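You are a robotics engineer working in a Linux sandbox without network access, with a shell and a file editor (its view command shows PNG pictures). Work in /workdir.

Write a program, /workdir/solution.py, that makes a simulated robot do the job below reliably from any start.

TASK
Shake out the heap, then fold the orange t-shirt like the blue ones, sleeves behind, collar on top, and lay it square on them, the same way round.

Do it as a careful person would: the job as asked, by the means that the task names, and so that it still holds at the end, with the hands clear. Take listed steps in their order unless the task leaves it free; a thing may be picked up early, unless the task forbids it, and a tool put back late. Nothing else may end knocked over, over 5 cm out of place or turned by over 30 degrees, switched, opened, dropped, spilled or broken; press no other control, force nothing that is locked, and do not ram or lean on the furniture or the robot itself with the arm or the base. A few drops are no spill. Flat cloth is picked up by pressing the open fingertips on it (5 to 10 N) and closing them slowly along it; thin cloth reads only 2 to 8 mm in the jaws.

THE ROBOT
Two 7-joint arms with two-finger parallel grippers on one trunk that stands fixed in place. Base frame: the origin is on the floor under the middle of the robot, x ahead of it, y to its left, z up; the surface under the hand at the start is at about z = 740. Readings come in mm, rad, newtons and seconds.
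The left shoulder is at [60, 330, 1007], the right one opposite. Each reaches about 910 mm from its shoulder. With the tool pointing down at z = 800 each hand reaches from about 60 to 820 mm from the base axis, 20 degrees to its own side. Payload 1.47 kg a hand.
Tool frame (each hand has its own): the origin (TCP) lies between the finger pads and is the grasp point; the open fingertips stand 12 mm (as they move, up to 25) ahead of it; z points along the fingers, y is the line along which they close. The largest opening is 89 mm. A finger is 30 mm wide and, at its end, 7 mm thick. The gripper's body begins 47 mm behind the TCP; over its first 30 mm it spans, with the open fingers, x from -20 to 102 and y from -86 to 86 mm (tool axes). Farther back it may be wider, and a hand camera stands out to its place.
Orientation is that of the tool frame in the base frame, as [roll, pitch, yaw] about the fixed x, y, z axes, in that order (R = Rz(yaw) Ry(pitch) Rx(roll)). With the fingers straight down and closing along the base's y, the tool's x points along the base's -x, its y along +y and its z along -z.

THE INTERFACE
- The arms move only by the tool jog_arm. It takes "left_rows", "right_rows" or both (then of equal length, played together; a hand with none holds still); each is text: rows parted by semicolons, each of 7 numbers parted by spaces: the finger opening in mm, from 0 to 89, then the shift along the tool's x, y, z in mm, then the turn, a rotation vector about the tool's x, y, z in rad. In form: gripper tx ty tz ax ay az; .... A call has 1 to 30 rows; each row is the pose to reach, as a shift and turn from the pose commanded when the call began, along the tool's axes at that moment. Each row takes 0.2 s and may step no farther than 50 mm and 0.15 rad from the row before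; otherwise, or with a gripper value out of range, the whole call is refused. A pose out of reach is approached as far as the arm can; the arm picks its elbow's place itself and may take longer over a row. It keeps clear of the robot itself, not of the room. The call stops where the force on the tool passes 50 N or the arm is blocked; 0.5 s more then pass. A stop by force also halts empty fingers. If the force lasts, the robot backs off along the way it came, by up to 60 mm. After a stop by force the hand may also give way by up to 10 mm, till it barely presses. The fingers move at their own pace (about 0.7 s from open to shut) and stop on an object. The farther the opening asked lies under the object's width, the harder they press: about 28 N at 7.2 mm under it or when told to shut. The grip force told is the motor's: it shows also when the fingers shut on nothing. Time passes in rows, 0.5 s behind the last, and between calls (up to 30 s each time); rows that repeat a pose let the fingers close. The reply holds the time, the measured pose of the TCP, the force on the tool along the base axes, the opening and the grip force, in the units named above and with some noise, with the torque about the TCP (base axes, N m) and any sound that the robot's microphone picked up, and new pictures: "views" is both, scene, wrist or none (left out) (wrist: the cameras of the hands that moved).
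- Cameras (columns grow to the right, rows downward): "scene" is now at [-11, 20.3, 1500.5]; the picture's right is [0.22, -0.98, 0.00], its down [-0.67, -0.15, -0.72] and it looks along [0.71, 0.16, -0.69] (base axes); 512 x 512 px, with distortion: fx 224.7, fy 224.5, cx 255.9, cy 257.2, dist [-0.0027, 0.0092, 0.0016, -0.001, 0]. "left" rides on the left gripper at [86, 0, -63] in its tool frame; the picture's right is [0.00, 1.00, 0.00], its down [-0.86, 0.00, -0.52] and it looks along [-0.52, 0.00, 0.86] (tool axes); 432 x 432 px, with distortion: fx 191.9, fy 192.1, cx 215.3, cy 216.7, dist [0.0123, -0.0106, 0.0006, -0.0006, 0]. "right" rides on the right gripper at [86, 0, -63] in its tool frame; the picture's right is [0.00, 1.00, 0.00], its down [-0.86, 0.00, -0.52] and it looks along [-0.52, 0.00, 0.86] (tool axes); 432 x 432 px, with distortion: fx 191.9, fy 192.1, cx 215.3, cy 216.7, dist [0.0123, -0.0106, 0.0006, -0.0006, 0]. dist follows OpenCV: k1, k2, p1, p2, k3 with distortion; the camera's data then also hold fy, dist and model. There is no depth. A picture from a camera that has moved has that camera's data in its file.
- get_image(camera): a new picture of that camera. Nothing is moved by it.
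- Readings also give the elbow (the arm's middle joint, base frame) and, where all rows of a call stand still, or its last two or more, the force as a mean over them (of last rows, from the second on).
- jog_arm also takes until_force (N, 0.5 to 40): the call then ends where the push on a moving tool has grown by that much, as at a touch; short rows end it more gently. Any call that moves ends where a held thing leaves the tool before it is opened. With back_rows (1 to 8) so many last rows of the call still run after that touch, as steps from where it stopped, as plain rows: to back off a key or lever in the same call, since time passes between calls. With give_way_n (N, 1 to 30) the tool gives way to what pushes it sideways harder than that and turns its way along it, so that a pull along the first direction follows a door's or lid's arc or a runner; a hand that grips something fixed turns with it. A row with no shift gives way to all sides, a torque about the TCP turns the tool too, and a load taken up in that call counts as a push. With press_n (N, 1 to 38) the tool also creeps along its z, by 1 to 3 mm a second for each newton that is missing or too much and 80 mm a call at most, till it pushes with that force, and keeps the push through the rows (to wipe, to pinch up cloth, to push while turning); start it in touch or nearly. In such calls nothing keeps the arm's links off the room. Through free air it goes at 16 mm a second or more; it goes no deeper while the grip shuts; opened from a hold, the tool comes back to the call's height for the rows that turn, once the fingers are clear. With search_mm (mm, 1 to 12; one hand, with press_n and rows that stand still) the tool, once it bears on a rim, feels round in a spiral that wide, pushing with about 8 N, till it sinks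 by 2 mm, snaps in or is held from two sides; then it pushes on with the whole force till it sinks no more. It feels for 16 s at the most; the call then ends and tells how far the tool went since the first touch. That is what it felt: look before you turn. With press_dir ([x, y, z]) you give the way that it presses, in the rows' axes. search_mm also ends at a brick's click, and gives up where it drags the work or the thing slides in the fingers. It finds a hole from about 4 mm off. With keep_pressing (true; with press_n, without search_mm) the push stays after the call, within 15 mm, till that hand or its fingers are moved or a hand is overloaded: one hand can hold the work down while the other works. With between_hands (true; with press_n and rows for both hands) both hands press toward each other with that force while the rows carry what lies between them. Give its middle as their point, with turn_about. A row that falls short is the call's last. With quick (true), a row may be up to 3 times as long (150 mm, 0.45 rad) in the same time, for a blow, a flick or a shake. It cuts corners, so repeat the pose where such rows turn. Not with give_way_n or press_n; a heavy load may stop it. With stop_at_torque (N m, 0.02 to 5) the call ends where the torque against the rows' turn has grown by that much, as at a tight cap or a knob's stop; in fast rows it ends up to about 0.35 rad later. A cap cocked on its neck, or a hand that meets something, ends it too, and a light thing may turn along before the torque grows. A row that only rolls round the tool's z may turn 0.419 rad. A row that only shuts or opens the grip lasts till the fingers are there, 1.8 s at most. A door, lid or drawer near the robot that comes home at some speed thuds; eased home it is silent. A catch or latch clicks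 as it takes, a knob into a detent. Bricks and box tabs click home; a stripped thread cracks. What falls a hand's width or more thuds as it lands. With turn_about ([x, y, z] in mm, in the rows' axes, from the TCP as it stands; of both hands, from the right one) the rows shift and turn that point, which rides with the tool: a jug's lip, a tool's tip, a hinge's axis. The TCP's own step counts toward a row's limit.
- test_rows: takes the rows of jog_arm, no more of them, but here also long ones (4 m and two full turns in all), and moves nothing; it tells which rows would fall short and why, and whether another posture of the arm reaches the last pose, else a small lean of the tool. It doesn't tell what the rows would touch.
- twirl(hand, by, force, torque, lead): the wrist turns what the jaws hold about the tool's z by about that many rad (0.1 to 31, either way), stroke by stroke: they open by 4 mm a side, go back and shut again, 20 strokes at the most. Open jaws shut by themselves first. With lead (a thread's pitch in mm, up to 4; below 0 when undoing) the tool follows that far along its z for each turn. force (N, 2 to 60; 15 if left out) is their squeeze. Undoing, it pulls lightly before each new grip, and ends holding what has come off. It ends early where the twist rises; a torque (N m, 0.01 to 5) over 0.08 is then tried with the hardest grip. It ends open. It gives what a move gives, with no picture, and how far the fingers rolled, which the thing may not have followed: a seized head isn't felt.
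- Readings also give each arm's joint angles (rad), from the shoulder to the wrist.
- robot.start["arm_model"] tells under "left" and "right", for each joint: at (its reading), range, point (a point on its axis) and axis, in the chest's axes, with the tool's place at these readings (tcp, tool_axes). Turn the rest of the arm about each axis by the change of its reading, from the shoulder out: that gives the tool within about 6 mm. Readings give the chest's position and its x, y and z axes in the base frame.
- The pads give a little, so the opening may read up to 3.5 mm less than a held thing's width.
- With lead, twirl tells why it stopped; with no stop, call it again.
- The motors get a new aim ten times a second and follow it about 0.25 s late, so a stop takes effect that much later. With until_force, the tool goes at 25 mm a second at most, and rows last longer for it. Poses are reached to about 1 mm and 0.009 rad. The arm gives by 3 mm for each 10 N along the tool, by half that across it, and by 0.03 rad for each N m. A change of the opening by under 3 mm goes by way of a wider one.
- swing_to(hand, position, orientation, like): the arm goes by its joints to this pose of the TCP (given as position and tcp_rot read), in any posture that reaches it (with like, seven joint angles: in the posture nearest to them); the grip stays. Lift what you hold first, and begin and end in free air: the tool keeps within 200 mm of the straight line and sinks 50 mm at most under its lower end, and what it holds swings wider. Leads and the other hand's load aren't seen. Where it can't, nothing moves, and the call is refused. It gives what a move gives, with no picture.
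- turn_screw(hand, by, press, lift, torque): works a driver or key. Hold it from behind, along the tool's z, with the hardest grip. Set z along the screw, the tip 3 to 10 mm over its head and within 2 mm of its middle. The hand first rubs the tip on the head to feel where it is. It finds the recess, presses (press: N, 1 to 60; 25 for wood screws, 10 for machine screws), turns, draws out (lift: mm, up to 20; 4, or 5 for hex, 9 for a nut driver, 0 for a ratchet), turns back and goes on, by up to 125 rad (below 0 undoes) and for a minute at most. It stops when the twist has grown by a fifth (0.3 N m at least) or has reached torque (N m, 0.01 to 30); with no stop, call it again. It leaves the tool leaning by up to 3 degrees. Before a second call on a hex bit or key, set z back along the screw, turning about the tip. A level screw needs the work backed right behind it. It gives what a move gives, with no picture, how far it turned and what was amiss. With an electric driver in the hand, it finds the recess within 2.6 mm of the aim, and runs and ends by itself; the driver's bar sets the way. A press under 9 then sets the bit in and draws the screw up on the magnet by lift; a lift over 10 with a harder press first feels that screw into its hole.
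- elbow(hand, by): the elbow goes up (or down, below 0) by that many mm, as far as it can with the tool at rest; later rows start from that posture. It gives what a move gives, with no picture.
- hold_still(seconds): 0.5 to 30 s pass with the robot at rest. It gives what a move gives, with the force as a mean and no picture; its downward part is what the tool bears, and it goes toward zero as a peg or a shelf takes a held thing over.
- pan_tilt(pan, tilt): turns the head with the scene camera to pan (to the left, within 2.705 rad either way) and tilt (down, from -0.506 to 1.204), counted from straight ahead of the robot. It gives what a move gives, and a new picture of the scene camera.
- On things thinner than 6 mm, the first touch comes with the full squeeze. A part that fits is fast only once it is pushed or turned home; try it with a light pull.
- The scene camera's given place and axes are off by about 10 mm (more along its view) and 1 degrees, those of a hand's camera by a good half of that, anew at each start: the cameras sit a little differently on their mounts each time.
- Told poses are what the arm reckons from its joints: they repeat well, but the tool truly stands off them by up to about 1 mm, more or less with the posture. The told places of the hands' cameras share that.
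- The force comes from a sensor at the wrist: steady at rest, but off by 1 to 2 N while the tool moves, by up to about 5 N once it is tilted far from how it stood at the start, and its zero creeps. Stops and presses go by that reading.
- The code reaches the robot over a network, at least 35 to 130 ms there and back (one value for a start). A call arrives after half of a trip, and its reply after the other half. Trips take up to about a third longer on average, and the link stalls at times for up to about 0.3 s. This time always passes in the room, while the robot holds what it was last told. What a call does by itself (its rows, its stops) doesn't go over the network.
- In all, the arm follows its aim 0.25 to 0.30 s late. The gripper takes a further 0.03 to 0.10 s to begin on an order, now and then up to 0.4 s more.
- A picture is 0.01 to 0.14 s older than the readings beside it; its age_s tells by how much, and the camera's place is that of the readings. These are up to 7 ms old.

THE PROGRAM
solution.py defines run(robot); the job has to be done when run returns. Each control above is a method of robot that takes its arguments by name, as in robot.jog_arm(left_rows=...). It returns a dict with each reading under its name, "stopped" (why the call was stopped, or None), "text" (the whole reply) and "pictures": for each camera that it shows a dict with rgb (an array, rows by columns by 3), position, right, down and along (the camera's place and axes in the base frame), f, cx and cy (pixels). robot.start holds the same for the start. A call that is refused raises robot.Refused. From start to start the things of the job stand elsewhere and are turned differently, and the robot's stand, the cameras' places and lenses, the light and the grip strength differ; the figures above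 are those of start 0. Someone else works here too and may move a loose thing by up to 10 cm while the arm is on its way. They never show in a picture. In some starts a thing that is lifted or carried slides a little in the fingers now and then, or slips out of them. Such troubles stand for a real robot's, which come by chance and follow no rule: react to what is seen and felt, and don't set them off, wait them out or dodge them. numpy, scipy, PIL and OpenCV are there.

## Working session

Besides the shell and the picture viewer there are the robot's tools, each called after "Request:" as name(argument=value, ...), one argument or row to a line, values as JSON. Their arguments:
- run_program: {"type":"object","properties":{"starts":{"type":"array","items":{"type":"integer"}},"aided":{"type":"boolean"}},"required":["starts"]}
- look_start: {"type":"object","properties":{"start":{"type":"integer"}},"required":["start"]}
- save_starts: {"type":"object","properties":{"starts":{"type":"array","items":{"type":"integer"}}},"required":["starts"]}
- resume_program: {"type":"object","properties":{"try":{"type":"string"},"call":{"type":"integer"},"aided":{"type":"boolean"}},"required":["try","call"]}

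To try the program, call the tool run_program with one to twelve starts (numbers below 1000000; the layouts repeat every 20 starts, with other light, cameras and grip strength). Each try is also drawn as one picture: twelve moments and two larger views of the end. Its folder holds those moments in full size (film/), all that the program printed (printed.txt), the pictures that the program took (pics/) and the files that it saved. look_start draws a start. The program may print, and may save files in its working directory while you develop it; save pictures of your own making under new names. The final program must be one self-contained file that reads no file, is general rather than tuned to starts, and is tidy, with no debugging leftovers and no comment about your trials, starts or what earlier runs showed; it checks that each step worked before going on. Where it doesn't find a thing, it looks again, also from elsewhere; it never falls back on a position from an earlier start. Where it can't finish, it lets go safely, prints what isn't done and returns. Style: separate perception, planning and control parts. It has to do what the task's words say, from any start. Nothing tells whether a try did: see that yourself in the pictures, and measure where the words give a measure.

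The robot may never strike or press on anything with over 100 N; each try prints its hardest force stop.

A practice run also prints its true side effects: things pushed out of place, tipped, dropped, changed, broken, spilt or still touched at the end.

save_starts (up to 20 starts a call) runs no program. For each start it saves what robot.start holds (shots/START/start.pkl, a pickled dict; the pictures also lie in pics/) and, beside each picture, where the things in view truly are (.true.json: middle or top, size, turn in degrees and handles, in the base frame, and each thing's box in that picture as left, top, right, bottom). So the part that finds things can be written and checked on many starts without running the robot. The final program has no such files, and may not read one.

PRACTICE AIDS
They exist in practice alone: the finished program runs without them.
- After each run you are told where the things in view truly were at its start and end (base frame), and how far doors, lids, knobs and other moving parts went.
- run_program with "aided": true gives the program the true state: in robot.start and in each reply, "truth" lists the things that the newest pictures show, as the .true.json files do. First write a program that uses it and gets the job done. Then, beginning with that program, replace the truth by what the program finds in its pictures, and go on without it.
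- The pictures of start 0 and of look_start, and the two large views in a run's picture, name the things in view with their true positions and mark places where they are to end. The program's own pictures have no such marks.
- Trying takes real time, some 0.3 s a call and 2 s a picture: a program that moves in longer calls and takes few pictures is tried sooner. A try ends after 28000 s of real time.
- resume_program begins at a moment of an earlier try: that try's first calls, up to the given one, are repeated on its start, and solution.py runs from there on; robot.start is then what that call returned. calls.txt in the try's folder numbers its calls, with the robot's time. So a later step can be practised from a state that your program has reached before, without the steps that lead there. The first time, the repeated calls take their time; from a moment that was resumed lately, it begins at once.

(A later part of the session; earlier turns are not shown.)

```bash
cd /workdir && cat src/c_map.py src/b_camera.py; cat dev/go.sh dev/full.py dev/hooks.py dev/notes.sh dev/lg.sh; ls dev; nproc
```

```text
# ---------------------------------------------------------------------------------------
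# Perception: the table from above
# ---------------------------------------------------------------------------------------

CELL = 2.0
MAP_ORIGIN = np.array([200.0, -720.0])
MAP_SHAPE = (440, 680)
MAP_XY = MAP_ORIGIN + CELL * np.moveaxis(np.indices(MAP_SHAPE), 0, -1)


def gripper_mask(view):
    """The pixels of a hand camera that its own gripper may hide."""
    below = (np.indices(view.rgb.shape[:2])[0] - view.centre[1]) / view.focal[1]
    plain = is_orange(view.rgb) | is_green(view.rgb) | is_blue(view.rgb)
    other = ndimage.binary_opening(~plain & (below > 0.1), iterations=2)
    mask = ndimage.binary_propagation(below > 0.7, mask=other | (below > 0.7))
    return ndimage.binary_dilation(mask, iterations=3).astype(np.uint8)


def rectify(view, z):
    """The picture laid on the level plane z, and the cells that the camera sees there."""
    points = np.dstack([MAP_XY, np.full(MAP_SHAPE, z)])
    pixels = view.project(points).astype(np.float32)
    seen = (pixels.min(-1) > 1) & (pixels.max(-1) < len(view.rgb) - 2)
    rgb = cv2.remap(view.rgb, pixels[..., 0], pixels[..., 1], cv2.INTER_LINEAR)
    if view.name in HANDS:
        seen &= cv2.remap(gripper_mask(view), pixels[..., 0], pixels[..., 1], cv2.INTER_NEAREST) == 0
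    return rgb, seen


def outline(mask):
    """The outer boundary of the largest blob, as points on the table."""
    contours = cv2.findContours(mask.astype(np.uint8), cv2.RETR_EXTERNAL, cv2.CHAIN_APPROX_NONE)[0]
    if not contours:
        return np.zeros((0, 2))
    return MAP_ORIGIN + CELL * max(contours, key=cv2.contourArea)[:, 0, ::-1]


class TopView:
    """What lies on the table, from one or more views; the earlier views take precedence."""

    def __init__(self, views, z=TABLE_Z + 4):
        self.rgb = np.zeros(MAP_SHAPE + (3,), np.uint8)
        self.seen = np.zeros(MAP_SHAPE, bool)
        for view in views:
            rgb, seen = rectify(view, z)
            self.rgb[seen & ~self.seen] = rgb[seen & ~self.seen]
            self.seen |= seen
        orange = largest_blob(ndimage.binary_opening(is_orange(self.rgb)))
        red, green, _ = channels(self.rgb)
        orange = ndimage.binary_dilation(orange, iterations=3, mask=red > 1.12 * green)
        self.cloth, self.print = orange, np.zeros(MAP_SHAPE, bool)
        if orange.any():
            hull = cv2.convexHull(np.argwhere(orange)[:, ::-1].astype(np.int32))
            within = cv2.fillConvexPoly(np.zeros(MAP_SHAPE, np.uint8), hull, 1) > 0
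            white = within & is_white(self.rgb, np.median(self.rgb[orange][:, 0]))
            white &= ~is_green(self.rgb)
            closed = ndimage.binary_closing(orange | white, iterations=2)
            self.cloth = largest_blob(ndimage.binary_fill_holes(closed))
            self.print = white & ~orange & ndimage.binary_fill_holes(orange)
        self.points = MAP_XY[self.cloth]
        self.outline = outline(self.cloth)
        self.area = len(self.points) * CELL ** 2

    def edge(self, near, outward, span=45, half_width=15):
        """Where the cloth ends, going outward along a finger's track through `near`."""
        along = (self.points - near) @ outward
        track = (abs((self.points - near) @ perp(outward)) < half_width) & (abs(along) < span)
        if track.sum() < 12 or along[track].max() > span - 2 * CELL:
            return None
        return near + outward * (np.sort(along[track])[-3] + CELL / 2)

    def extreme(self, outward, near=None, radius=80):
        """The point of the outline that stands out farthest in a direction."""
        points = self.outline
        if near is not None and (distance(points, near) < radius).any():
            points = points[distance(points, near) < radius]
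        along = points @ outward
        return points[along > along.max() - 2.5].mean(0)

    def deepest(self):
        """The point of the cloth that is farthest from its outline."""
        return self.points[ndimage.distance_transform_edt(self.cloth)[self.cloth].argmax()]


# ---------------------------------------------------------------------------------------
# Perception: the shirt and the pile
# ---------------------------------------------------------------------------------------

NECK, SHOULDER, CUFF_TOP = (52, 0), (171, 52), (253, 98)
CUFF_LOW, ARMPIT, HEM = (213, 191), (171, 191), (171, 484)
HALF_SHIRT = np.array([(20, 10), NECK, (62, 14), SHOULDER, CUFF_TOP, CUFF_LOW, ARMPIT, HEM], float)
SHIRT = np.vstack([HALF_SHIRT, HALF_SHIRT[::-1] * [-1, 1]])
NECKLINE = np.array([(6, 14), (20, 12), (40, 7), (57, 0), (70, 9), (95, 21)], float)
SHIRT_AREA = cv2.contourArea(SHIRT.astype(np.float32))


def draw(polygons, shrink=1):
    """A mask of the map's cells inside any of the polygons."""
    canvas = np.zeros((MAP_SHAPE[0] // shrink, MAP_SHAPE[1] // shrink), np.uint8)
    for polygon in polygons:
        if len(polygon) > 2:
            cells = (polygon - MAP_ORIGIN)[:, ::-1] / (CELL * shrink)
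            cv2.fillPoly(canvas, [np.round(cells * 16).astype(np.int32)], 1, shift=4)
    return canvas > 0


def overlap(a, b):
    return np.count_nonzero(a & b) / max(np.count_nonzero(a | b), 1)


def refine(cost, guess, steps, rounds=150):
    guess = np.asarray(guess, float)
    simplex = np.vstack([guess, guess + np.diag(steps)])
    best = minimize(cost, guess, method='Nelder-Mead',
                    options={'initial_simplex': simplex, 'maxfev': rounds, 'xatol': 0.05})
    return best.fun, best.x


def fit_outline(mask, polygon, angles, within=True):
    """The frame in which a polygon covers a mask best `within` a region, and how well it does."""
    middle = MAP_XY[mask].mean(0)
    moments = cv2.moments(polygon.astype(np.float32))
    centroid = np.array([moments['m10'], moments['m01']]) / moments['m00']

    def frame(x):
        return Frame(Frame(x[:2], x[2]).world(-centroid), x[2])

    def cost(x):
        return -overlap(mask & within, draw([frame(x).world(polygon)]) & within)

    guesses = sorted((np.r_[middle, angle] for angle in angles), key=cost)[:2]
    score, best = min((refine(cost, guess, [8, 8, 0.06]) for guess in guesses), key=lambda r: r[0])
    return frame(best), -score


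# ---------------------------------------------------------------------------------------
# Perception: cameras
# ---------------------------------------------------------------------------------------

class View:
    """One picture with its camera; `fix` is the turn and shift of the camera on its mount."""

    def __init__(self, name, picture, fix=(0,) * 6):
        self.name, self.rgb = name, picture['rgb']
        axes = np.array([picture['right'], picture['down'], picture['along']], float).T
        self.position = np.asarray(picture['position'], float) + axes @ np.asarray(fix[3:], float)
        self.axes = axes @ Rotation.from_rotvec(fix[:3]).as_matrix()
        self.focal = np.array([picture['f'], picture.get('fy', picture['f'])])
        self.centre = np.array([picture['cx'], picture['cy']])
        self.dist = np.asarray(picture.get('dist', [0] * 5), float)

    def slopes(self, points):
        """Tangents of the angles to the right of and below the optical axis."""
        local = (np.asarray(points, float) - self.position) @ self.axes
        return np.clip(local[..., :2] / np.maximum(local[..., 2:], 1e-3), -1.7, 1.7)

    def project(self, points):
        x, y = np.moveaxis(self.slopes(points), -1, 0)
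        k1, k2, p1, p2, k3 = self.dist
        r2 = x * x + y * y
        gain = 1 + r2 * (k1 + r2 * (k2 + r2 * k3))
        bent = np.stack([x * gain + 2 * p1 * x * y + p2 * (r2 + 2 * x * x),
                         y * gain + 2 * p2 * x * y + p1 * (r2 + 2 * y * y)], -1)
        return bent * self.focal + self.centre

    def rays(self, pixels):
        normal = ((np.asarray(pixels, float) - self.centre) / self.focal).reshape(-1, 1, 2)
        slopes = cv2.undistortPoints(normal, np.eye(3), self.dist).reshape(-1, 2)
        return np.c_[slopes, np.ones(len(slopes))] @ self.axes.T


def channels(rgb):
    return np.moveaxis(rgb.astype(np.float32), -1, 0)


def is_orange(rgb):
    r, g, b = channels(rgb)
    return (r > 1.25 * g) & (r > 1.6 * b) & (r > 45) & (g > 0.9 * b)


def is_green(rgb):
    r, g, b = channels(rgb)
    return (g - 0.7 * r - 0.3 * b > 0.12 * g) & (g > 0.93 * b) & (g > 12)


def is_blue(rgb):
    r, g, b = channels(rgb)
    return (b > 1.2 * g) & (b > 1.45 * r) & (b > 35)


def is_white(rgb, cloth_red):
    """The print's white, judged against the brightness of the cloth round it."""
    r, g, b = channels(rgb)
    return (b > 0.62 * r) & (g > 0.72 * r) & (r > 0.62 * cloth_red)


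def largest_blob(mask):
    labels, count = ndimage.label(mask)
    if count == 0:
        return mask
    return labels == 1 + np.argmax(np.bincount(labels.ravel())[1:])


def table_rim(rgb):
    """Sub-pixel points on the outline of the green table top."""
    smooth = cv2.GaussianBlur(rgb.astype(np.float32), (0, 0), 0.8)
    greenness = smooth @ np.array([-0.7, 1.0, -0.3], np.float32)
    mask = cv2.morphologyEx(is_green(smooth).astype(np.uint8), cv2.MORPH_OPEN, np.ones((5, 5)))
    offsets = np.arange(-4, 4.1, 0.5)
    found = [np.zeros((0, 2))]
    for contour in cv2.findContours(mask, cv2.RETR_EXTERNAL, cv2.CHAIN_APPROX_NONE)[0]:
        points = contour[:, 0].astype(float)
        if len(points) < 200:
            continue
        normals = (np.roll(points, -5, 0) - np.roll(points, 5, 0))[:, ::-1] * [-1, 1]
        normals /= np.linalg.norm(normals, axis=1, keepdims=True) + 1e-9
        inside = (points.min(1) > 6) & (points.max(1) < len(mask) - 7)
        points, normals = points[inside][::3], normals[inside][::3]
        probes = points[:, None] + normals[:, None] * offsets[:, None]
        profile = ndimage.map_coordinates(greenness, [probes[..., 1], probes[..., 0]], order=1)
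        inner, outer = profile[:, :3].mean(1), profile[:, -3:].mean(1)
        clean = (inner > 8) & (outer < 0.4 * inner) & (outer > -0.5 * inner)
        share = (profile - outer[:, None])[clean] / (inner - outer)[clean, None]
        found.append(points[clean] + normals[clean] * (0.5 * share.sum(1) - 4.25)[:, None])
    return np.vstack(found)


def calibrate(views):
    """Mounting errors of all cameras, from the table's outline being one flat rectangle.

    Returns the fix of each camera and the table's near, far, right and left edge.
    """
    names = HANDS + ('scene',)
    spread = np.array([[0.008] * 3 + [4, 4, 8]] * 2 + [[0.014] * 3 + [8, 8, 16]])
    rims = [(view, table_rim(view.rgb)) for view in views]
    rims = [(view, view.rays(rim) @ view.axes) for view, rim in rims if len(rim) > 10]

    def on_table(x):
        fixes = dict(zip(names, x[:18].reshape(3, 6) * spread))
        points, pixel = [], []
        for view, local in rims:
            fix = fixes[view.name]
            rays = local @ (view.axes @ Rotation.from_rotvec(fix[:3]).as_matrix()).T
            eye = view.position + view.axes @ fix[3:]
            fall = np.maximum(-rays[:, 2], 0.05)
            depth = (eye[2] - TABLE_Z) / fall
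            points.append(eye[:2] + rays[:, :2] * depth[:, None])
            pixel.append(depth * np.linalg.norm(rays, axis=1) / fall / view.focal[0])
        along = direction(x[22])
        return np.vstack(points) @ np.array([along, perp(along)]).T, np.concatenate(pixel)

    points, _ = on_table(np.zeros(23))
    edges = []
    for axis in (0, 1):
        low, high = np.percentile(points[:, axis], [0.5, 99.5])
        edges += [np.median(points[abs(points[:, axis] - end) < 45, axis]) for end in (low, high)]
    x = np.r_[np.zeros(18), edges, 0]
    for gate in (40, 15, 6):
        points, pixel = on_table(x)
        gaps = abs(points[:, [0, 0, 1, 1]] - x[18:22])
        edge = gaps.argmin(1)
        near = np.flatnonzero(gaps.min(1) < gate * np.maximum(1, pixel / 3))

        def residuals(x):
            miss = (on_table(x)[0][near, edge[near] // 2] - x[18 + edge[near]]) / pixel[near]
            soft = gate / 8
            robust = np.sign(miss) * soft * np.sqrt(np.log1p((miss / soft) ** 2))
            return np.r_[robust, 0.8 * x[:18], (x[18:22] - edges) / 200, x[22] / 0.2]

        x = least_squares(residuals, x, x_scale=np.r_[np.ones(18), [5] * 4, 0.005], max_nfev=15).x
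    return dict(zip(names, x[:18].reshape(3, 6) * spread)), x[18:22]


cd /workdir; cat src/*.py dev/hooks.py dev/$1.py > solution.py; python3 -m pyflakes solution.py 2>/dev/null | head; python3 -c "import solution"; date
PATIENCE=330
_run=run
def run(robot):
    _run(robot)
import pickle, time, os, builtins
def log(*a):
    with open('log.txt','a') as f: builtins.print(*a,file=f)
np.set_printoptions(suppress=True,precision=1,linewidth=200)
STD=('time_s','left_','right_','chest','head','left joints','right joints','truth')
class Spy:
    def __init__(s,r): s.r=r; s.start=r.start; s.Refused=r.Refused; s.n=0; s.t0=time.time(); s.hands=None; s.tee=None; s.truth=None
    def __getattr__(s,name):
        f=getattr(s.r,name)
        def call(**k):
            rep=f(**k); s.n+=1
            import sys
            fr=sys._getframe(1);st=[]
            while fr and len(st)<4:
                if fr.f_code.co_name not in('move','view','glance','carry','<listcomp>','<dictcomp>','<genexpr>','g_','succeeds','attempt','<lambda>'): st.append(fr.f_code.co_name)
                if fr.f_code.co_name=='run': break
                fr=fr.f_back
            if name=='get_image':
                c=k['camera'];s.truth=rep.get('truth')
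                pickle.dump(dict(rep['pictures'][c],name=c,truth=rep.get('truth'),fix=s.hands.fixes[c] if s.hands else np.zeros(6),tag='/'.join(st)),open(f'{s.n:03d}_{c}.pkl','wb'))
                t=[t for t in rep.get('truth') or [] if 'orange' in t['name']]
                s.tee=t[0] if t else s.tee
                log(s.n,'pic',c,'/'.join(st[:3]),*([t[0]['own_corners'],t[0]['neck'],t[0]['lies_open']] if t else []))
            elif 'left_position' in rep:
                def tip(h): return np.round(np.array(rep[h+'_position'])+Rotation.from_euler('xyz',rep[h+'_tcp_rot']).apply([0,0,25])).astype(int).tolist()
                log(s.n,f"[{time.time()-s.t0:.0f}s sim {rep['time_s']:.1f}]",'/'.join(st[:3]),*[f"{h[0]}:{tip(h)} w{rep[h+'_width']} F{rep[h+'_ft_force']} j{np.array(rep[h+'_joint angles'])}" for h in HANDS if name!='jog_arm' or h+'_rows' in k],*[x[:140] for x in rep['text'].split('\n') if not x.startswith(STD)])
            else: log(s.n,name,rep['text'][:400])
            return rep
        return call
def dev_hands(robot,cached=True):
    spy=Spy(robot);hands=Hands(spy);spy.hands=hands
    pic=robot.get_image(camera='scene')['pictures']['scene'];spy.n+=1
    fn=f"/workdir/dev/cal/{pic['f']:.2f}_{pic['cx']:.2f}.pkl"
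    if cached and os.path.exists(fn): hands.fixes,hands.table=pickle.load(open(fn,'rb'))
    else:
        hands.calibrate()
        try: pickle.dump((hands.fixes,hands.table),open(fn,'wb'))
        except Exception as e: log('nosave',e)
    log('cal',hands.table,{k:np.r_[v[:3]*1000,v[3:]] for k,v in hands.fixes.items()})
    return hands
def note(*a): log('NOTE',*[round(float(x),3) if isinstance(x,float) else x for x in a])
CACHED=True
_init=Job.__init__
def _dev_init(self,robot):
    _init(self,robot);self.hands=dev_hands(robot,CACHED);self.arms=self.hands.arms
Job.__init__=_dev_init
def print(*a):
    builtins.print(*a);note('PRINT',*a)
def logged(name,fmt,owner=None):
    f=getattr(owner,name) if owner else globals()[name]
    def g_(*a,**k):
        r=f(*a,**k)
        try: note(name,*(fmt(r,*a) if r is not None else [None]))
        except Exception as e: note(name,'ERR',e)
        return r
    if owner: setattr(owner,name,g_)
    else: globals()[name]=g_
fr_=lambda f:(f.origin,float(f.angle))
logged('recognise',lambda r,top:(top.area,[(l.kind,np.round(l.corners).tolist()) for l in r]))
logged('plan_lift',lambda r,*a:r[:1])
logged('find_laid_out',lambda r,top,hem:(*fr_(r[0]),'fit',r[1],'drop',shoulder_drop(top,r[0]),'print',shows_print(top)))
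logged('find_half_folded',lambda r,*a:(*fr_(r[0]),r[1]))
logged('find_packet',lambda r,*a:(*fr_(r.frame),*r[1:]))
logged('find_pile',lambda r,*a:(*fr_(r.frame),np.array(r[1:4]),r.print,'bulge',bulge(r),'fill',cv2.contourArea(r.outline.astype(np.float32))/r.width/r.length))
def _edges(r,shirt,pile):
    b=pile.frame.local(shirt.frame.world(shirt.outline));w=np.array([pile.width,pile.length])/2
    return r,'edges',b.min(0)+w,b.max(0)-w,wrap(shirt.frame.angle-pile.frame.angle)
_ff=find_fault
def find_fault(shirt,pile):
    r=_ff(shirt,pile);note('find_fault',*_edges(r,shirt,pile));return r
logged('has_moved',lambda r,*a:[r])
logged('plan_pile_turn',lambda r,p:(*fr_(r),r.angle-p.frame.angle))
logged('tighten',lambda r,*a:[r],Span)
for d in "$@"; do echo "== $d"; awk '/^[0-9]+ /{n=$1} /^NOTE/{print n, $0}' $d/log.txt | grep -v -E 'NOTE recognise|has_moved False|plan_pile_turn None' | sed -E 's/NOTE //; s/ +/ /g' | cut -c1-150 | awk '{ if ($2=="plan_lift"||$2=="tighten") printf "%s%s ", ($2=="plan_lift"?"|"$1":":""), ($2=="tighten"?int($3):$3); else print }'; done
# compact log
cut -c1-400 $1/log.txt | grep -v -E '^cal|pic |park/|look/' | sed -E 's/\[[0-9]+s sim//; s/ +/ /g; s/\/run//' | if [ -z "$J" ]; then sed -E 's/ j\[[^]]*\]//g'; else cat; fi | if [ -z "$F" ]; then sed -E 's/ F\[[^]]*\]//g'; else cat; fi | cut -c1-230
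cal
calib.py
carry.py
core.py
e1.py
e10.py
e11.py
e12.py
e13.py
e14.py
e15.py
e16.py
e17.py
e2.py
e20.py
e21.py
e22.py
e23.py
e24.py
e25.py
e26.py
e27.py
e3.py
e4.py
e5.py
e6.py
e7.py
e8.py
e9.py
events.sh
fake.py
fake2.py
finals.py
folds.py
full.py
go.sh
hooks.py
kin.py
lay.py
lg.sh
lib0.py
lib1.py
mont.py
neck.py
notes.sh
piles.pkl
piles.py
raw.py
rec.py
t_cal.py
topview.py
tpile.py
tv.py
v1.py
v2.py
v3.py
v4.py
2
```

```bash
cd /workdir && ls runs | tail -15; sh dev/notes.sh runs/034_* | cut -c1-260
```

```text
031_start151
032_start140
033_start140
034_start160
034_start161
034_start162
034_start163
034_start164
034_start165
034_start166
034_start167
034_start168
034_start169
034_start170
034_start171
== runs/034_start160
|20:None 551 |57:hem 405 413 |78:None 576 |124:cuffs 492 |141:hem 327 161 PRINT Setback: the hand could not get over the cloth.
|167:hem 170 PRINT Setback: the hand could not get over the cloth.
|176:hem 183 PRINT Setback: the cloth slipped out of the fingers.
|192:None 566 |229:hem 379 366 261 find_laid_out [396.9 89.3] 0.024 fit 0.873 drop 35.811 print False
269 find_laid_out [414.9 109.2] -0.022 fit 0.874 drop 24.552 print False
274 find_laid_out [405.2 94.8] 0.012 fit 0.88 drop 28.117 print False
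279 find_laid_out [412.4 111.4] -0.027 fit 0.881 drop 26.595 print False
286 find_half_folded [388.8 96.6] 0.023 255.379
310 find_pile [ 640.9 -403. ] -0.063 [213.1 237.4 773.8] [ 3.3 -38. ] bulge 6.344 fill 0.896
310 plan_pile_turn [ 630.4 -336.2] 0.377 0.44
321 find_pile [ 620.1 -345.8] 0.428 [211.8 236.2 774.8] [ 3.9 -37.4] bulge 7.184 fill 0.9
324 find_packet [390.2 119.1] -0.017 242.406 254.485 0.863
324 PRINT Setback: the folds are askew.
325 PRINT Not done: the orange t-shirt does not lie neatly folded on the pile.
337 find_pile [ 628.1 -400.5] -0.074 [209.9 229.9 779.6] [ 5.3 -38.8] bulge 12.343 fill 0.873
== runs/034_start161
|22:None 478 |65:hem 69 PRINT Setback: the cloth is not where it was.
|75:hem 427 439 |93:None 470 |133:hem 356 147 find_laid_out [401.7 120. ] -0.023 fit 0.95 drop 36.832 print False
153 find_half_folded [399.7 112. ] -0.005 248.197
177 find_pile [ 621.4 -327.6] 0.33 [213.6 236.8 772.5] [ 3.5 -37.4] bulge 6.413 fill 0.903
180 find_packet [397.4 126.6] -0.035 238.284 253.455 0.921
204 find_pile [ 623.6 -319. ] 0.335 [223.9 248. 806.3] [-13.3 -33.3] bulge 7.504 fill 0.889
204 find_fault None edges [ 1.4 -0.5] [12.7 12.2] 0.006
== runs/034_start162
|21:None 583 |61:cuffs 559 |79:hem 362 93 find_laid_out [388.3 103.5] -0.008 fit 0.936 drop 28.605 print False
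99 find_half_folded [384.2 108.3] -0.006 253.568
123 find_pile [ 539.1 -480. ] 0.27 [214.7 237.2 775.1] [ 3.7 -37.3] bulge 6.565 fill 0.9
123 plan_pile_turn [ 531.9 -459.5] 0.41 0.14
136 find_pile [ 528.6 -461.1] 0.418 [214.2 237.5 774.5] [ 3. -37.8] bulge 7.542 fill 0.898
139 find_packet [382.8 96.6] 0.004 228.354 260.573 0.9
166 find_pile [ 529.8 -459.8] 0.376 [205.5 243. 820.6] [ 21.7 -28.2] bulge 13.969 fill 0.814
166 find_fault is not a rectangle edges [3.6 1.6] [1. 6.4] -0.042
166 PRINT Setback: the shirt is not a rectangle.
|184:None 581 |222:cuffs 555 |238:hem 357 371 269 find_laid_out [385. 79.5] 0.045 fit 0.93 drop 32.058 print False
276 find_half_folded [376.3 81.9] 0.031 249.627
300 find_pile [ 528.5 -461.7] 0.421 [214.6 237.9 773.3] [ 3.3 -37.8] bulge 7.047 fill 0.9
303 find_packet [372.7 83. ] 0.021 205.227 253.893 0.916
329 find_pile [ 525.3 -458. ] 0.46 [198.6 230.9 817.7] [ 5.1 -12.9] bulge 7.117 fill 0.876
329 find_fault does not show its collar in the middle edges [15.7 1.6] [-1.5 -2.1] 0.038
329 PRINT Setback: the shirt does not show its collar in the middle.
330 PRINT Not done: the orange t-shirt does not lie neatly folded on the pile.
== runs/034_start163
|20:None 545 |58:hem 66 PRINT Setback: the cloth slipped out of the fingers.
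|75:None 576 |113:None 583 |152:cuffs 525 |169:hem 362 362 200 find_laid_out [385.7 75.4] 0.054 fit 0.932 drop 28.258 print False
207 find_half_folded [378. 70.2] 0.039 249.473
231 find_pile [ 608.7 -345.2] 0.456 [215.3 237.7 777. ] [ 2.7 -37.3] bulge 7.04 fill 0.899
234 find_packet [374.1 69.6] 0.019 207.489 251.984 0.934
259 find_pile [ 609.3 -347.1] 0.393 [188.8 241.1 819.5] [ 12.2 -17. ] bulge 11.092 fill 0.874
259 find_fault is not of the size of the blue ones edges [7.7 2. ] [-13. 3.1] -0.063
259 PRINT Setback: the shirt is not of the size of the blue ones.
260 PRINT Not done: the orange t-shirt does not lie neatly folded on the pile.
== runs/034_start164
|21:None 578 |58:hem 370 74 find_laid_out [386. 63.4] 0.08 fit 0.943 drop 37.149 print False
80 find_half_folded [381.3 53.5] 0.06 254.12
105 find_pile [ 647.4 -477.7] -0.359 [212.7 237.1 776.9] [ 5.5 -37.7] bulge 6.218 fill 0.9
105 plan_pile_turn [ 641.1 -354.3] 0.461 0.82
116 find_pile [ 627.6 -365.1] 0.464 [213.3 236.7 775.8] [ 3.8 -38. ] bulge 8.041 fill 0.902
119 find_packet [381.1 49.1] 0.07 234.025 253.942 0.916
143 find_pile [ 638. -370.7] 0.418 [206.9 241.6 816.2] [ 17.5 -35.7] bulge 7.918 fill 0.86
143 find_fault is not a rectangle edges [-8. 7.4] [-7.4 10.4] -0.046
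143 PRINT Setback: the shirt is not a rectangle.
|162:None 495 |200:cuffs 548 |218:hem 361 365 248 find_laid_out [379.4 95.5] 0.01 fit 0.938 drop 25.712 print False
255 find_half_folded [374.7 89.8] 0.019 249.236
279 find_pile [ 627.9 -364.2] 0.455 [214.7 239.2 773.2] [ 2.9 -38.3] bulge 8.027 fill 0.897
282 find_packet [370.6 91.7] 0.019 203.098 258.857 0.931
307 find_pile [ 624.3 -371.6] 0.462 [180. 226.7 825. ] [ -6.6 -21.7] bulge 11.822 fill 0.86
307 find_fault is not of the size of the blue ones edges [11.9 -1.3] [-22.2 -11.5] 0.006
307 PRINT Setback: the shirt is not of the size of the blue ones.
308 PRINT Not done: the orange t-shirt does not lie neatly folded on the pile.
319 find_pile [ 617.7 -467. ] -0.468 [180.4 231.8 823.4] [ -4.1 -22.1] bulge 12.888 fill 0.852
== runs/034_start165
|21:None 563 |58:hem 365 74 find_laid_out [389.3 124. ] 0.053 fit 0.929 drop 36.579 print False
80 find_half_folded [388.8 115.1] 0.027 249.774
104 find_pile [ 653.1 -296.2] 0.515 [216.9 239.8 772.7] [ 3.4 -38.1] bulge 6.576 fill 0.903
107 find_packet [390. 120.3] 0.017 248.78 251.129 0.923
132 find_pile [ 660.6 -293.5] 0.49 [234.4 250.2 803.9] [ 6.7 -36.3] bulge 6.497 fill 0.889
132 find_fault None edges [-11.9 4.5] [10. 13.7] -0.026
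== runs/034_start166
|20:None 564 |57:cuffs 545 |73:hem 359 87 find_laid_out [398.5 106. ] -0.014 fit 0.972 drop 29.052 print False
93 find_half_folded [387.3 105.2] -0.01 254.339
117 find_pile [ 484.5 -405.9] 0.067 [212.5 231.3 777.6] [ 3.7 -39.7] bulge 17.705 fill 0.865
120 find_packet [388.1 116.5] -0.02 225.539 257.064 0.918
144 find_pile [ 476.4 -401.4] 0.098 [209.1 242.8 816. ] [ -4.8 -23.1] bulge 9.738 fill 0.867
144 find_fault None edges [ 4.5 -12.3] [0.8 2.1] 0.031
== runs/034_start167
|20:None 578 |57:cuffs 479 |75:hem 366 89 find_laid_out [394.5 87. ] 0.029 fit 0.957 drop 28.707 print False
96 find_half_folded [389.9 92. ] 0.004 254.013
120 find_pile [ 481.9 -415. ] 0.182 [218. 241.7 774.1] [ 4.2 -37.5] bulge 7.095 fill 0.9
123 find_packet [387.3 95.7] -0.006 227.905 260.303 0.929
148 find_pile [ 479.6 -417.9] 0.186 [192.5 241.7 820.4] [ 0.7 -22.6] bulge 9.797 fill 0.879
148 find_fault is not of the size of the blue ones edges [10. -2.5] [-15.7 -2.1] 0.004
148 PRINT Setback: the shirt is not of the size of the blue ones.
|165:None 519 |207:hem 429 447 |226:cuffs 474 |242:hem 360 256 find_laid_out [396.5 91. ] 0.02 fit 0.927 drop 25.761 print False
262 find_half_folded [389.4 87.1] 0.017 253.763
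274 PRINT Setback: the hand could not get over the cloth.
275 PRINT Not done: the orange t-shirt does not lie neatly folded on the pile.
== runs/034_start168
|20:None 486 |59:hem 304 304 |85:None 507 |123:hem 384 139 find_laid_out [437.5 112.5] 0.034 fit 0.726 drop 166.89 print False
144 find_laid_out [437.4 87.7] 0.095 fit 0.742 drop 211.114 print False
384 |154:None 543 |193:hem 368 210 find_laid_out [461.9 135.5] -0.025 fit 0.692 drop 57.272 print False
216 find_laid_out [441.7 140.7] -0.037 fit 0.647 drop 86.263 print False
377 222 PRINT Setback: the shirt does not shake out.
223 PRINT Not done: the orange t-shirt does not lie neatly folded on the pile.
== runs/034_start169
|7:None 483 |54:hem 62 PRINT Setback: the cloth slipped out of the fingers.
|71:None 502 |124:hem 365 139 find_laid_out [413.5 135.6] -0.083 fit 0.828 drop 31.222 print False
144 find_laid_out [414.3 131.7] -0.074 fit 0.838 drop 31.37 print False
364 |154:cuffs 558 |170:hem 177 PRINT Setback: the cloth slipped out of the fingers.
182 PRINT Not done: the orange t-shirt does not lie neatly folded on the pile.
== runs/034_start170
|20:None 581 |57:cuffs 507 |73:hem 362 363 104 find_laid_out [393.7 103. ] -0.007 fit 0.933 drop 27.079 print False
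111 find_half_folded [388.8 99.1] -0.022 247.806
137 find_pile [ 606.1 -379.2] -0.203 [216.2 239.5 775.9] [ 4.2 -37.9] bulge 7.36 fill 0.895
137 plan_pile_turn [ 606.3 -317.6] 0.197 0.4
148 find_pile [ 596.6 -325. ] 0.243 [215. 240.3 774.1] [ 4.5 -37.7] bulge 7.969 fill 0.898
151 find_packet [387.4 106.5] -0.032 220.738 248.494 0.937
176 find_pile [ 604.8 -328.1] 0.197 [206.1 238.1 812.5] [ -4.2 -21.8] bulge 8.63 fill 0.893
176 find_fault None edges [-1.8 11. ] [-5.3 5.8] -0.045
190 find_pile [ 606.4 -389.2] -0.176 [206.1 237.5 812.4] [ -3.8 -22.1] bulge 7.069 fill 0.898
== runs/034_start171
|20:None 38 PRINT Setback: the cloth slipped out of the fingers.
|45:None 61 PRINT Setback: the fingers did not get the cloth.
|67:None 83 PRINT Setback: the fingers did not get the cloth.
|89:None 105 PRINT Setback: the fingers did not get the cloth.
|111:None 127 PRINT Setback: the fingers did not get the cloth.
|133:None 149 PRINT Setback: the fingers did not get the cloth.
|155:None 171 PRINT Setback: the fingers did not get the cloth.
|177:None 193 PRINT Setback: the fingers did not get the cloth.
|199:None 215 PRINT Setback: the fingers did not get the cloth.
216 PRINT Not done: the orange t-shirt does not lie neatly folded on the pile.
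```

```bash
cd /workdir && F=1 sh dev/lg.sh runs/034_start171 | head -70; ls runs/034_start171 | head -50
```

```text
2 1.7] calibrate/dev_hands/_dev_init l:[430, 350, 1060] w88.9 F[0.7, -0.3, -0.2] r:[430, -350, 1060] w88.9 F[0.8, -0.2, -0.3]
5 3.5] calibrate/dev_hands/_dev_init l:[400, 400, 900] w88.9 F[0.0, 0.3, 0.5] r:[400, -400, 900] w88.9 F[0.2, 0.2, 0.3]
8 5.4] calibrate/dev_hands/_dev_init l:[430, 379, 920] w88.9 F[0.4, 0.5, 0.4] r:[430, -380, 921] w88.9 F[0.0, 0.1, 0.0]
11 7.5] calibrate/dev_hands/_dev_init l:[520, 350, 1060] w88.9 F[0.0, 0.1, 0.3] r:[520, -350, 1061] w88.9 F[0.4, 0.1, 0.8]
14 8.9] calibrate/dev_hands/_dev_init l:[520, 350, 1060] w88.9 F[-0.2, -0.3, 0.1] r:[520, -350, 1060] w88.9 F[0.5, 0.3, 1.0]
NOTE recognise 31920.0 []
NOTE plan_lift None
22 17.1] pinch_once/pinch/hang_heap l:[481, 194, 802] w42.8 F[0.2, 0.4, -0.2]
24 19.3] pinch_once/pinch/hang_heap l:[480, 192, 746] w42.8 F[-0.1, 0.4, 0.3]
25 21.6] pinch_once/pinch/hang_heap l:[482, 171, 743] w3.6 F[0.0, 2.2, 7.7]
26 24.1] shake_and_trail/hang_heap/spread l:[496, 0, 1370] w3.2 F[0.3, 1.0, 0.4]
27 26.9] shake_and_trail/hang_heap/spread l:[497, 0, 1369] w2.5 F[0.9, 1.2, -0.3]
28 30.4] shake_and_trail/hang_heap/spread l:[498, 410, 940] w2.5 F[-0.1, -0.4, 0.5]
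29 32.0] open/hang_heap/spread l:[498, 410, 939] w40.0 F[0.3, 0.3, 0.0] r:[400, -400, 1050] w40.0 F[-0.2, -0.1, 0.0]
32 34.6] pinch_trailing_end/hang_heap/spread l:[431, -5, 929] w60.5 F[0.2, -0.1, 0.1]
34 35.9] pinch_once/pinch/pinch_trailing_end l:[468, 13, 800] w43.2 F[0.2, 0.8, 0.1]
36 37.2] pinch_once/pinch/pinch_trailing_end l:[468, 13, 745] w43.2 F[-0.1, 0.5, 0.7]
37 39.4] pinch_once/pinch/pinch_trailing_end l:[471, 32, 745] w2.2 F[0.1, -1.2, 5.3]
38 40.9] shake_and_trail/hang_heap/spread l:[475, 35, 930] w0.0 F[1.9, -0.2, 2.8] stops so far: 1, the hardest at 50 N stopped in row 5 (left hand): the force on the tool passed its limit at 50 N (the readings are from after the s
NOTE PRINT Setback: the cloth slipped out of the fingers.
39 47.5] open/put_down l:[465, 39, 912] w0.0 F[0.4, 0.4, -0.1] r:[399, -400, 1051] w40.0 F[0.1, -0.2, 0.1] stops so far: 1, the hardest at 50 N
40 48.6] open/put_down l:[465, 39, 912] w0.0 F[0.4, 0.3, 0.0] r:[399, -400, 1051] w40.0 F[0.0, -0.2, 0.0] stops so far: 1, the hardest at 50 N
NOTE recognise 69316.0 []
NOTE plan_lift None
47 55.4] pinch_once/pinch/hang_heap l:[491, 474, 804] w0.0 F[0.4, 0.2, -0.1] stops so far: 1, the hardest at 50 N
49 56.8] pinch_once/pinch/hang_heap l:[491, 473, 748] w0.0 F[0.3, 0.6, 0.4] stops so far: 1, the hardest at 50 N
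50 63.8] pinch_once/pinch/hang_heap l:[482, 453, 743] w0.0 F[0.3, 0.8, 0.1] stops so far: 1, the hardest at 50 N
51 65.4] let_go/pinch/hang_heap l:[497, 490, 787] w0.0 F[-0.5, 0.5, 0.3] stops so far: 1, the hardest at 50 N
52 67.5] pinch_once/pinch/hang_heap l:[487, 474, 801] w0.0 F[0.4, 0.5, 0.3] stops so far: 1, the hardest at 50 N
54 68.9] pinch_once/pinch/hang_heap l:[482, 461, 746] w0.0 F[0.3, 0.5, 0.2] stops so far: 1, the hardest at 50 N
55 71.1] pinch_once/pinch/hang_heap l:[471, 437, 739] w0.0 F[0.5, 0.6, -0.6] stops so far: 1, the hardest at 50 N
56 72.7] let_go/pinch/hang_heap l:[487, 474, 784] w0.0 F[0.1, 0.5, -0.2] stops so far: 1, the hardest at 50 N
57 74.1] pinch_once/pinch/hang_heap l:[486, 469, 802] w0.0 F[0.2, 0.4, 0.1] stops so far: 1, the hardest at 50 N
59 75.8] pinch_once/pinch/hang_heap l:[481, 457, 745] w0.0 F[-0.1, -0.6, 0.0] stops so far: 1, the hardest at 50 N
60 78.0] pinch_once/pinch/hang_heap l:[469, 431, 739] w0.0 F[0.0, 0.5, 0.4] stops so far: 1, the hardest at 50 N
61 79.6] let_go/pinch/hang_heap l:[486, 468, 785] w0.0 F[-0.2, 0.1, 0.0] stops so far: 1, the hardest at 50 N
NOTE PRINT Setback: the fingers did not get the cloth.
62 85.8] open/put_down l:[484, 468, 900] w0.0 F[0.1, 0.3, -0.4] r:[399, -400, 1051] w40.0 F[0.3, 0.1, 0.1] stops so far: 1, the hardest at 50 N
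NOTE recognise 68964.0 []
NOTE plan_lift None
69 91.9] pinch_once/pinch/hang_heap l:[497, 459, 801] w0.0 F[0.5, 0.4, 0.5] stops so far: 1, the hardest at 50 N
71 93.5] pinch_once/pinch/hang_heap l:[497, 458, 746] w0.0 F[-0.4, 0.4, -0.5] stops so far: 1, the hardest at 50 N
72 100.5] pinch_once/pinch/hang_heap l:[489, 438, 740] w0.0 F[0.1, 0.4, 0.0] stops so far: 1, the hardest at 50 N
73 102.9] let_go/pinch/hang_heap l:[505, 475, 784] w0.0 F[0.3, 0.4, 0.0] stops so far: 1, the hardest at 50 N
74 103.7] pinch_once/pinch/hang_heap l:[495, 457, 800] w0.0 F[0.1, 0.8, -0.1] stops so far: 1, the hardest at 50 N
76 104.9] pinch_once/pinch/hang_heap l:[496, 456, 745] w0.0 F[0.2, 0.8, 0.6] stops so far: 1, the hardest at 50 N
77 107.1] pinch_once/pinch/hang_heap l:[485, 433, 738] w0.0 F[0.3, 0.4, 0.2] stops so far: 1, the hardest at 50 N
78 108.9] let_go/pinch/hang_heap l:[501, 470, 783] w0.0 F[0.0, 0.5, -0.2] stops so far: 1, the hardest at 50 N
79 110.3] pinch_once/pinch/hang_heap l:[494, 452, 801] w0.0 F[0.5, 0.6, -0.2] stops so far: 1, the hardest at 50 N
81 111.7] pinch_once/pinch/hang_heap l:[494, 452, 744] w0.0 F[0.0, 0.1, 0.1] stops so far: 1, the hardest at 50 N
82 113.9] pinch_once/pinch/hang_heap l:[482, 425, 739] w0.0 F[0.3, 0.8, -0.2] stops so far: 1, the hardest at 50 N
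83 115.5] let_go/pinch/hang_heap l:[498, 462, 785] w0.0 F[0.3, 0.2, 0.1] stops so far: 1, the hardest at 50 N
NOTE PRINT Setback: the fingers did not get the cloth.
84 121.9] open/put_down l:[498, 462, 901] w0.0 F[0.0, 0.6, 0.1] r:[399, -400, 1051] w40.0 F[0.2, 0.1, 0.2] stops so far: 1, the hardest at 50 N
NOTE recognise 69164.0 []
NOTE plan_lift None
91 128.7] pinch_once/pinch/hang_heap l:[522, -23, 803] w0.0 F[0.4, 0.5, 0.4] stops so far: 1, the hardest at 50 N
93 130.3] pinch_once/pinch/hang_heap l:[519, -19, 747] w0.0 F[0.3, 0.5, 0.3] stops so far: 1, the hardest at 50 N
94 137.4] pinch_once/pinch/hang_heap l:[506, -2, 741] w0.0 F[0.4, 0.2, 0.1] stops so far: 1, the hardest at 50 N
95 139.0] let_go/pinch/hang_heap l:[529, -34, 786] w0.0 F[0.4, 0.6, -0.3] stops so far: 1, the hardest at 50 N
96 139.8] pinch_once/pinch/hang_heap l:[517, -20, 801] w0.0 F[0.1, 0.6, -0.1] stops so far: 1, the hardest at 50 N
98 141.4] pinch_once/pinch/hang_heap l:[516, -18, 745] w0.0 F[0.5, 0.5, -0.2] stops so far: 1, the hardest at 50 N
99 143.6] pinch_once/pinch/hang_heap l:[500, 2, 739] w0.0 F[0.2, 0.3, -0.1] stops so far: 1, the hardest at 50 N
100 145.3] let_go/pinch/hang_heap l:[524, -29, 783] w0.0 F[0.1, 0.7, 0.0] stops so far: 1, the hardest at 50 N
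101 146.1] pinch_once/pinch/hang_heap l:[514, -17, 800] w0.0 F[0.6, 0.0, -0.1] stops so far: 1, the hardest at 50 N
103 147.5] pinch_once/pinch/hang_heap l:[512, -13, 745] w0.0 F[-0.2, 0.3, 0.4] stops so far: 1, the hardest at 50 N
104 149.8] pinch_once/pinch/hang_heap l:[494, 10, 739] w0.0 F[0.0, 0.6, 0.0] stops so far: 1, the hardest at 50 N
105 151.4] let_go/pinch/hang_heap l:[518, -21, 784] w0.0 F[-0.1, 0.8, -0.4] stops so far: 1, the hardest at 50 N
NOTE PRINT Setback: the fingers did not get the cloth.
106 158.3] open/put_down l:[517, -20, 899] w0.0 F[0.4, 0.4, 0.3] r:[399, -400, 1051] w40.0 F[0.1, -0.1, 0.3] stops so far: 1, the hardest at 50 N
003_left.pkl
004_right.pkl
006_left.pkl
007_right.pkl
009_left.pkl
010_right.pkl
012_left.pkl
013_right.pkl
015_scene.pkl
017_scene.pkl
018_scene.pkl
020_left.pkl
023_left.pkl
031_scene.pkl
033_left.pkl
035_left.pkl
042_scene.pkl
043_scene.pkl
045_left.pkl
048_left.pkl
053_left.pkl
058_left.pkl
064_scene.pkl
065_scene.pkl
067_left.pkl
070_left.pkl
075_left.pkl
080_left.pkl
086_scene.pkl
087_scene.pkl
089_left.pkl
092_left.pkl
097_left.pkl
102_left.pkl
108_scene.pkl
109_scene.pkl
111_left.pkl
114_left.pkl
119_left.pkl
124_left.pkl
130_scene.pkl
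131_scene.pkl
133_left.pkl
136_left.pkl
141_left.pkl
146_left.pkl
152_scene.pkl
153_scene.pkl
155_left.pkl
158_left.pkl
```

```bash
cd /workdir && ls runs/034_start171 runs/034_start171/film runs/034_start171/pics | grep -v pkl | head -60; grep -n -E '^(38|39|40|41) ' runs/034_start171/log.txt | cut -c1-900; cat dev/raw.py dev/mont.py; sed -n 30,45p runs/034_start171/calls.txt | cut -c1-400
```

```text
runs/034_start171:
calls.txt
film
film.png
log.txt
pics
printed.txt
solution.py

runs/034_start171/film:
00_0s.png
01_11s.png
02_47s.png
03_64s.png
04_87s.png
05_123s.png
06_161s.png
07_197s.png
08_259s.png
09_283s.png
10_306s.png
11_342s.png

runs/034_start171/pics:
000_left.json
000_left.png
000_right.json
000_right.png
000_scene.json
000_scene.png
001_scene.json
001_scene.png
003_left.json
003_left.png
004_right.json
004_right.png
006_left.json
006_left.png
007_right.json
007_right.png
010_left.json
010_left.png
011_right.json
011_right.png
013_left.json
013_left.png
014_right.json
014_right.png
015_scene.json
015_scene.png
016_scene.json
016_scene.png
018_scene.json
018_scene.png
019_scene.json
019_scene.png
021_left.json
021_left.png
025_left.json
025_left.png
40:38 [175s sim 40.9] shake_and_trail/hang_heap/spread l:[475, 35, 930] w0.0 F[1.9, -0.2, 2.8] j[ 0.   0.2  0.6  1.9 -0.1  1.1  0.6] stops so far: 1, the hardest at 50 N stopped in row 5 (left hand): the force on the tool passed its limit at 50 N (the readings are from after the stop); the commanded pose is n
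42:39 [184s sim 47.5] open/put_down/run l:[465, 39, 912] w0.0 F[0.4, 0.4, -0.1] j[ 0.   0.2  0.6  1.9 -0.1  1.1  0.6] r:[399, -400, 1051] w40.0 F[0.1, -0.2, 0.1] j[ 0.4 -0.5 -0.5  2.2 -0.2  1.5  0. ] stops so far: 1, the hardest at 50 N
43:40 [186s sim 48.6] open/put_down/run l:[465, 39, 912] w0.0 F[0.4, 0.3, 0.0] j[ 0.   0.2  0.6  1.9 -0.1  1.1  0.6] r:[399, -400, 1051] w40.0 F[0.0, -0.2, 0.0] j[ 0.4 -0.5 -0.5  2.2 -0.2  1.5  0. ] stops so far: 1, the hardest at 50 N
44:41 [188s sim 50.8] park/spot/run l:[399, 399, 1053] w0.0 F[0.3, 0.3, -0.3] j[-0.3 -0.5  0.1  2.2  0.   1.4 -0.2] stops so far: 1, the hardest at 50 N
import sys,pickle,cv2,numpy as np
# usage: raw.py out cols size crop(x0,y0,x1,y1|-) files
out,cols,size,crop=sys.argv[1],int(sys.argv[2]),int(sys.argv[3]),sys.argv[4]
ims=[]
for f in sys.argv[5:]:
    im=pickle.load(open(f,'rb'))['rgb'][...,::-1]
    if crop!='-':
        a=[int(v) for v in crop.split(',')];im=im[a[1]:a[3],a[0]:a[2]]
    s=size/im.shape[1];im=cv2.resize(im,None,fx=s,fy=s,interpolation=cv2.INTER_CUBIC if s>1 else cv2.INTER_AREA)
    cv2.putText(im,f.replace('runs/','')[:-4],(4,14),0,0.45,(0,255,255),1);ims.append(im)
H=max(i.shape[0] for i in ims);Wd=max(i.shape[1] for i in ims)
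ims=[cv2.copyMakeBorder(i,0,H-i.shape[0],0,Wd-i.shape[1],0) for i in ims]
while len(ims)%cols: ims.append(np.zeros_like(ims[0]))
cv2.imwrite(out,np.vstack([np.hstack(ims[i:i+cols]) for i in range(0,len(ims),cols)]))
import sys,cv2,numpy as np
# usage: mont.py out cols size files...
out,cols,size=sys.argv[1],int(sys.argv[2]),int(sys.argv[3])
ims=[]
for f in sys.argv[4:]:
    im=cv2.imread(f)
    h,w=im.shape[:2];s=size/max(h,w)
    im=cv2.resize(im,(int(w*s),int(h*s)),interpolation=cv2.INTER_CUBIC if s>1 else cv2.INTER_AREA)
    cv2.putText(im,'/'.join(f.split('/')[-1:])[:-4],(4,14),0,0.45,(0,255,255),1)
    ims.append(im)
H=max(i.shape[0] for i in ims);W=max(i.shape[1] for i in ims)
ims=[cv2.copyMakeBorder(i,0,H-i.shape[0],0,W-i.shape[1],0) for i in ims]
while len(ims)%cols: ims.append(np.zeros_like(ims[0]))
cv2.imwrite(out,np.vstack([np.hstack(ims[i:i+cols]) for i in range(0,len(ims),cols)]))
30 33.0 s jog_arm
31 33.1 s get_image
32 34.6 s jog_arm
33 34.7 s get_image
34 35.9 s jog_arm
35 36.0 s get_image
36 37.2 s jog_arm
37 39.4 s jog_arm
38 40.9 s jog_arm
39 47.5 s jog_arm
40 48.6 s hold_still
41 50.8 s jog_arm
42 50.9 s get_image
43 51.0 s get_image
44 52.2 s jog_arm
45 52.4 s get_image
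```

```bash
cd /workdir && python3 dev/raw.py pics/a.png 3 500 - runs/034_start171/{033_left,035_left,042_scene,045_left,048_left,058_left}.pkl; tail -20 runs/034_start171/printed.txt
```

```text
Setback: the cloth slipped out of the fingers.
Setback: the fingers did not get the cloth.
Setback: the fingers did not get the cloth.
Setback: the fingers did not get the cloth.
Setback: the fingers did not get the cloth.
Setback: the fingers did not get the cloth.
Setback: the fingers did not get the cloth.
Setback: the fingers did not get the cloth.
Setback: the fingers did not get the cloth.
Not done: the orange t-shirt does not lie neatly folded on the pile.
```

View /workdir/pics/a.png

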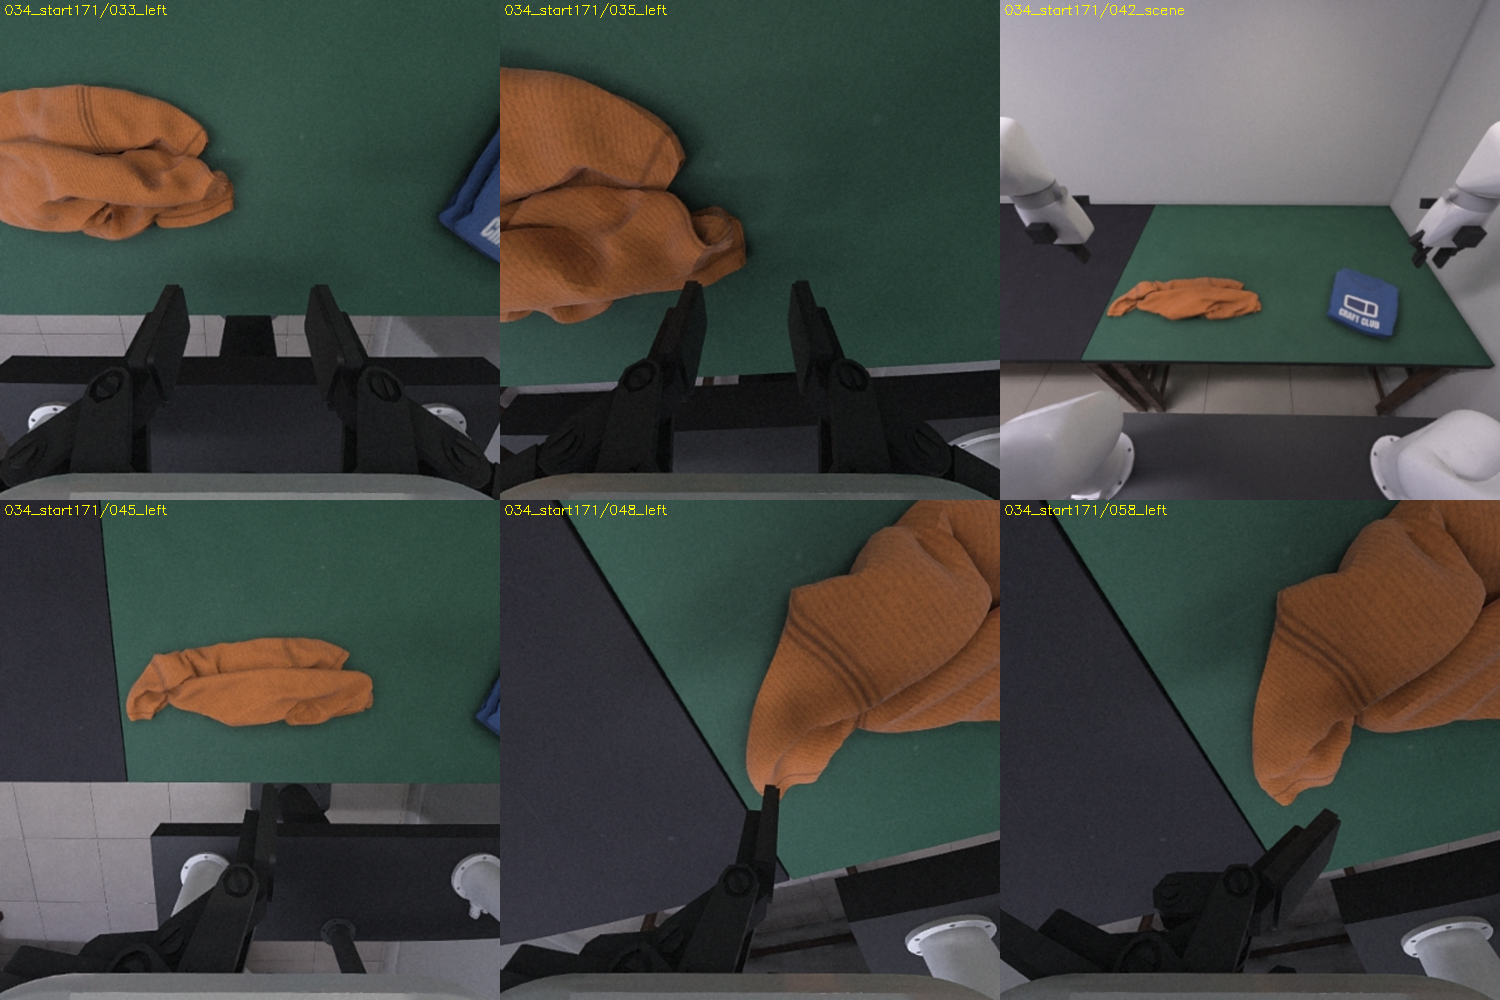

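```bash
cd /workdir && grep -H -E 'passed its limit' runs/0{1,2,3}*/log.txt | sed -E 's/ j\[[^]]*\]//g; s/\[[0-9]+s sim//' | cut -c1-260 | head -40; ls -d runs/* | wc -l
```

```text
runs/017_start12/log.txt:3  77.4] run l:[838, 254, 821] w2.3 F[0.7, 0.1, 1.3] r:[842, -53, 834] w0.0 F[0.3, 0.7, 1.0] stops so far: 1, the hardest at 50 N stopped in row 19 (right hand): the force on the tool passed its limit at 50 N (the readings are from aft
runs/022_start151/log.txt:105  161.6] turn_over/fold_side/fold r:[506, 23, 829] w2.8 F[-0.1, -0.3, 0.0] stops so far: 1, the hardest at 50 N stopped in row 8 (right hand): the force on the tool passed its limit at 50 N (the readings are from after the stop); t
runs/034_start163/log.txt:40  52.5] shake_and_trail/hang_heap/spread l:[499, 163, 1198] w2.3 F[0.6, 0.1, -0.6] stops so far: 1, the hardest at 50 N stopped in row 8 (left hand): the force on the tool passed its limit at 50 N (the readings are from after the st
runs/034_start171/log.txt:38  40.9] shake_and_trail/hang_heap/spread l:[475, 35, 930] w0.0 F[1.9, -0.2, 2.8] stops so far: 1, the hardest at 50 N stopped in row 5 (left hand): the force on the tool passed its limit at 50 N (the readings are from after the stop
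91
```

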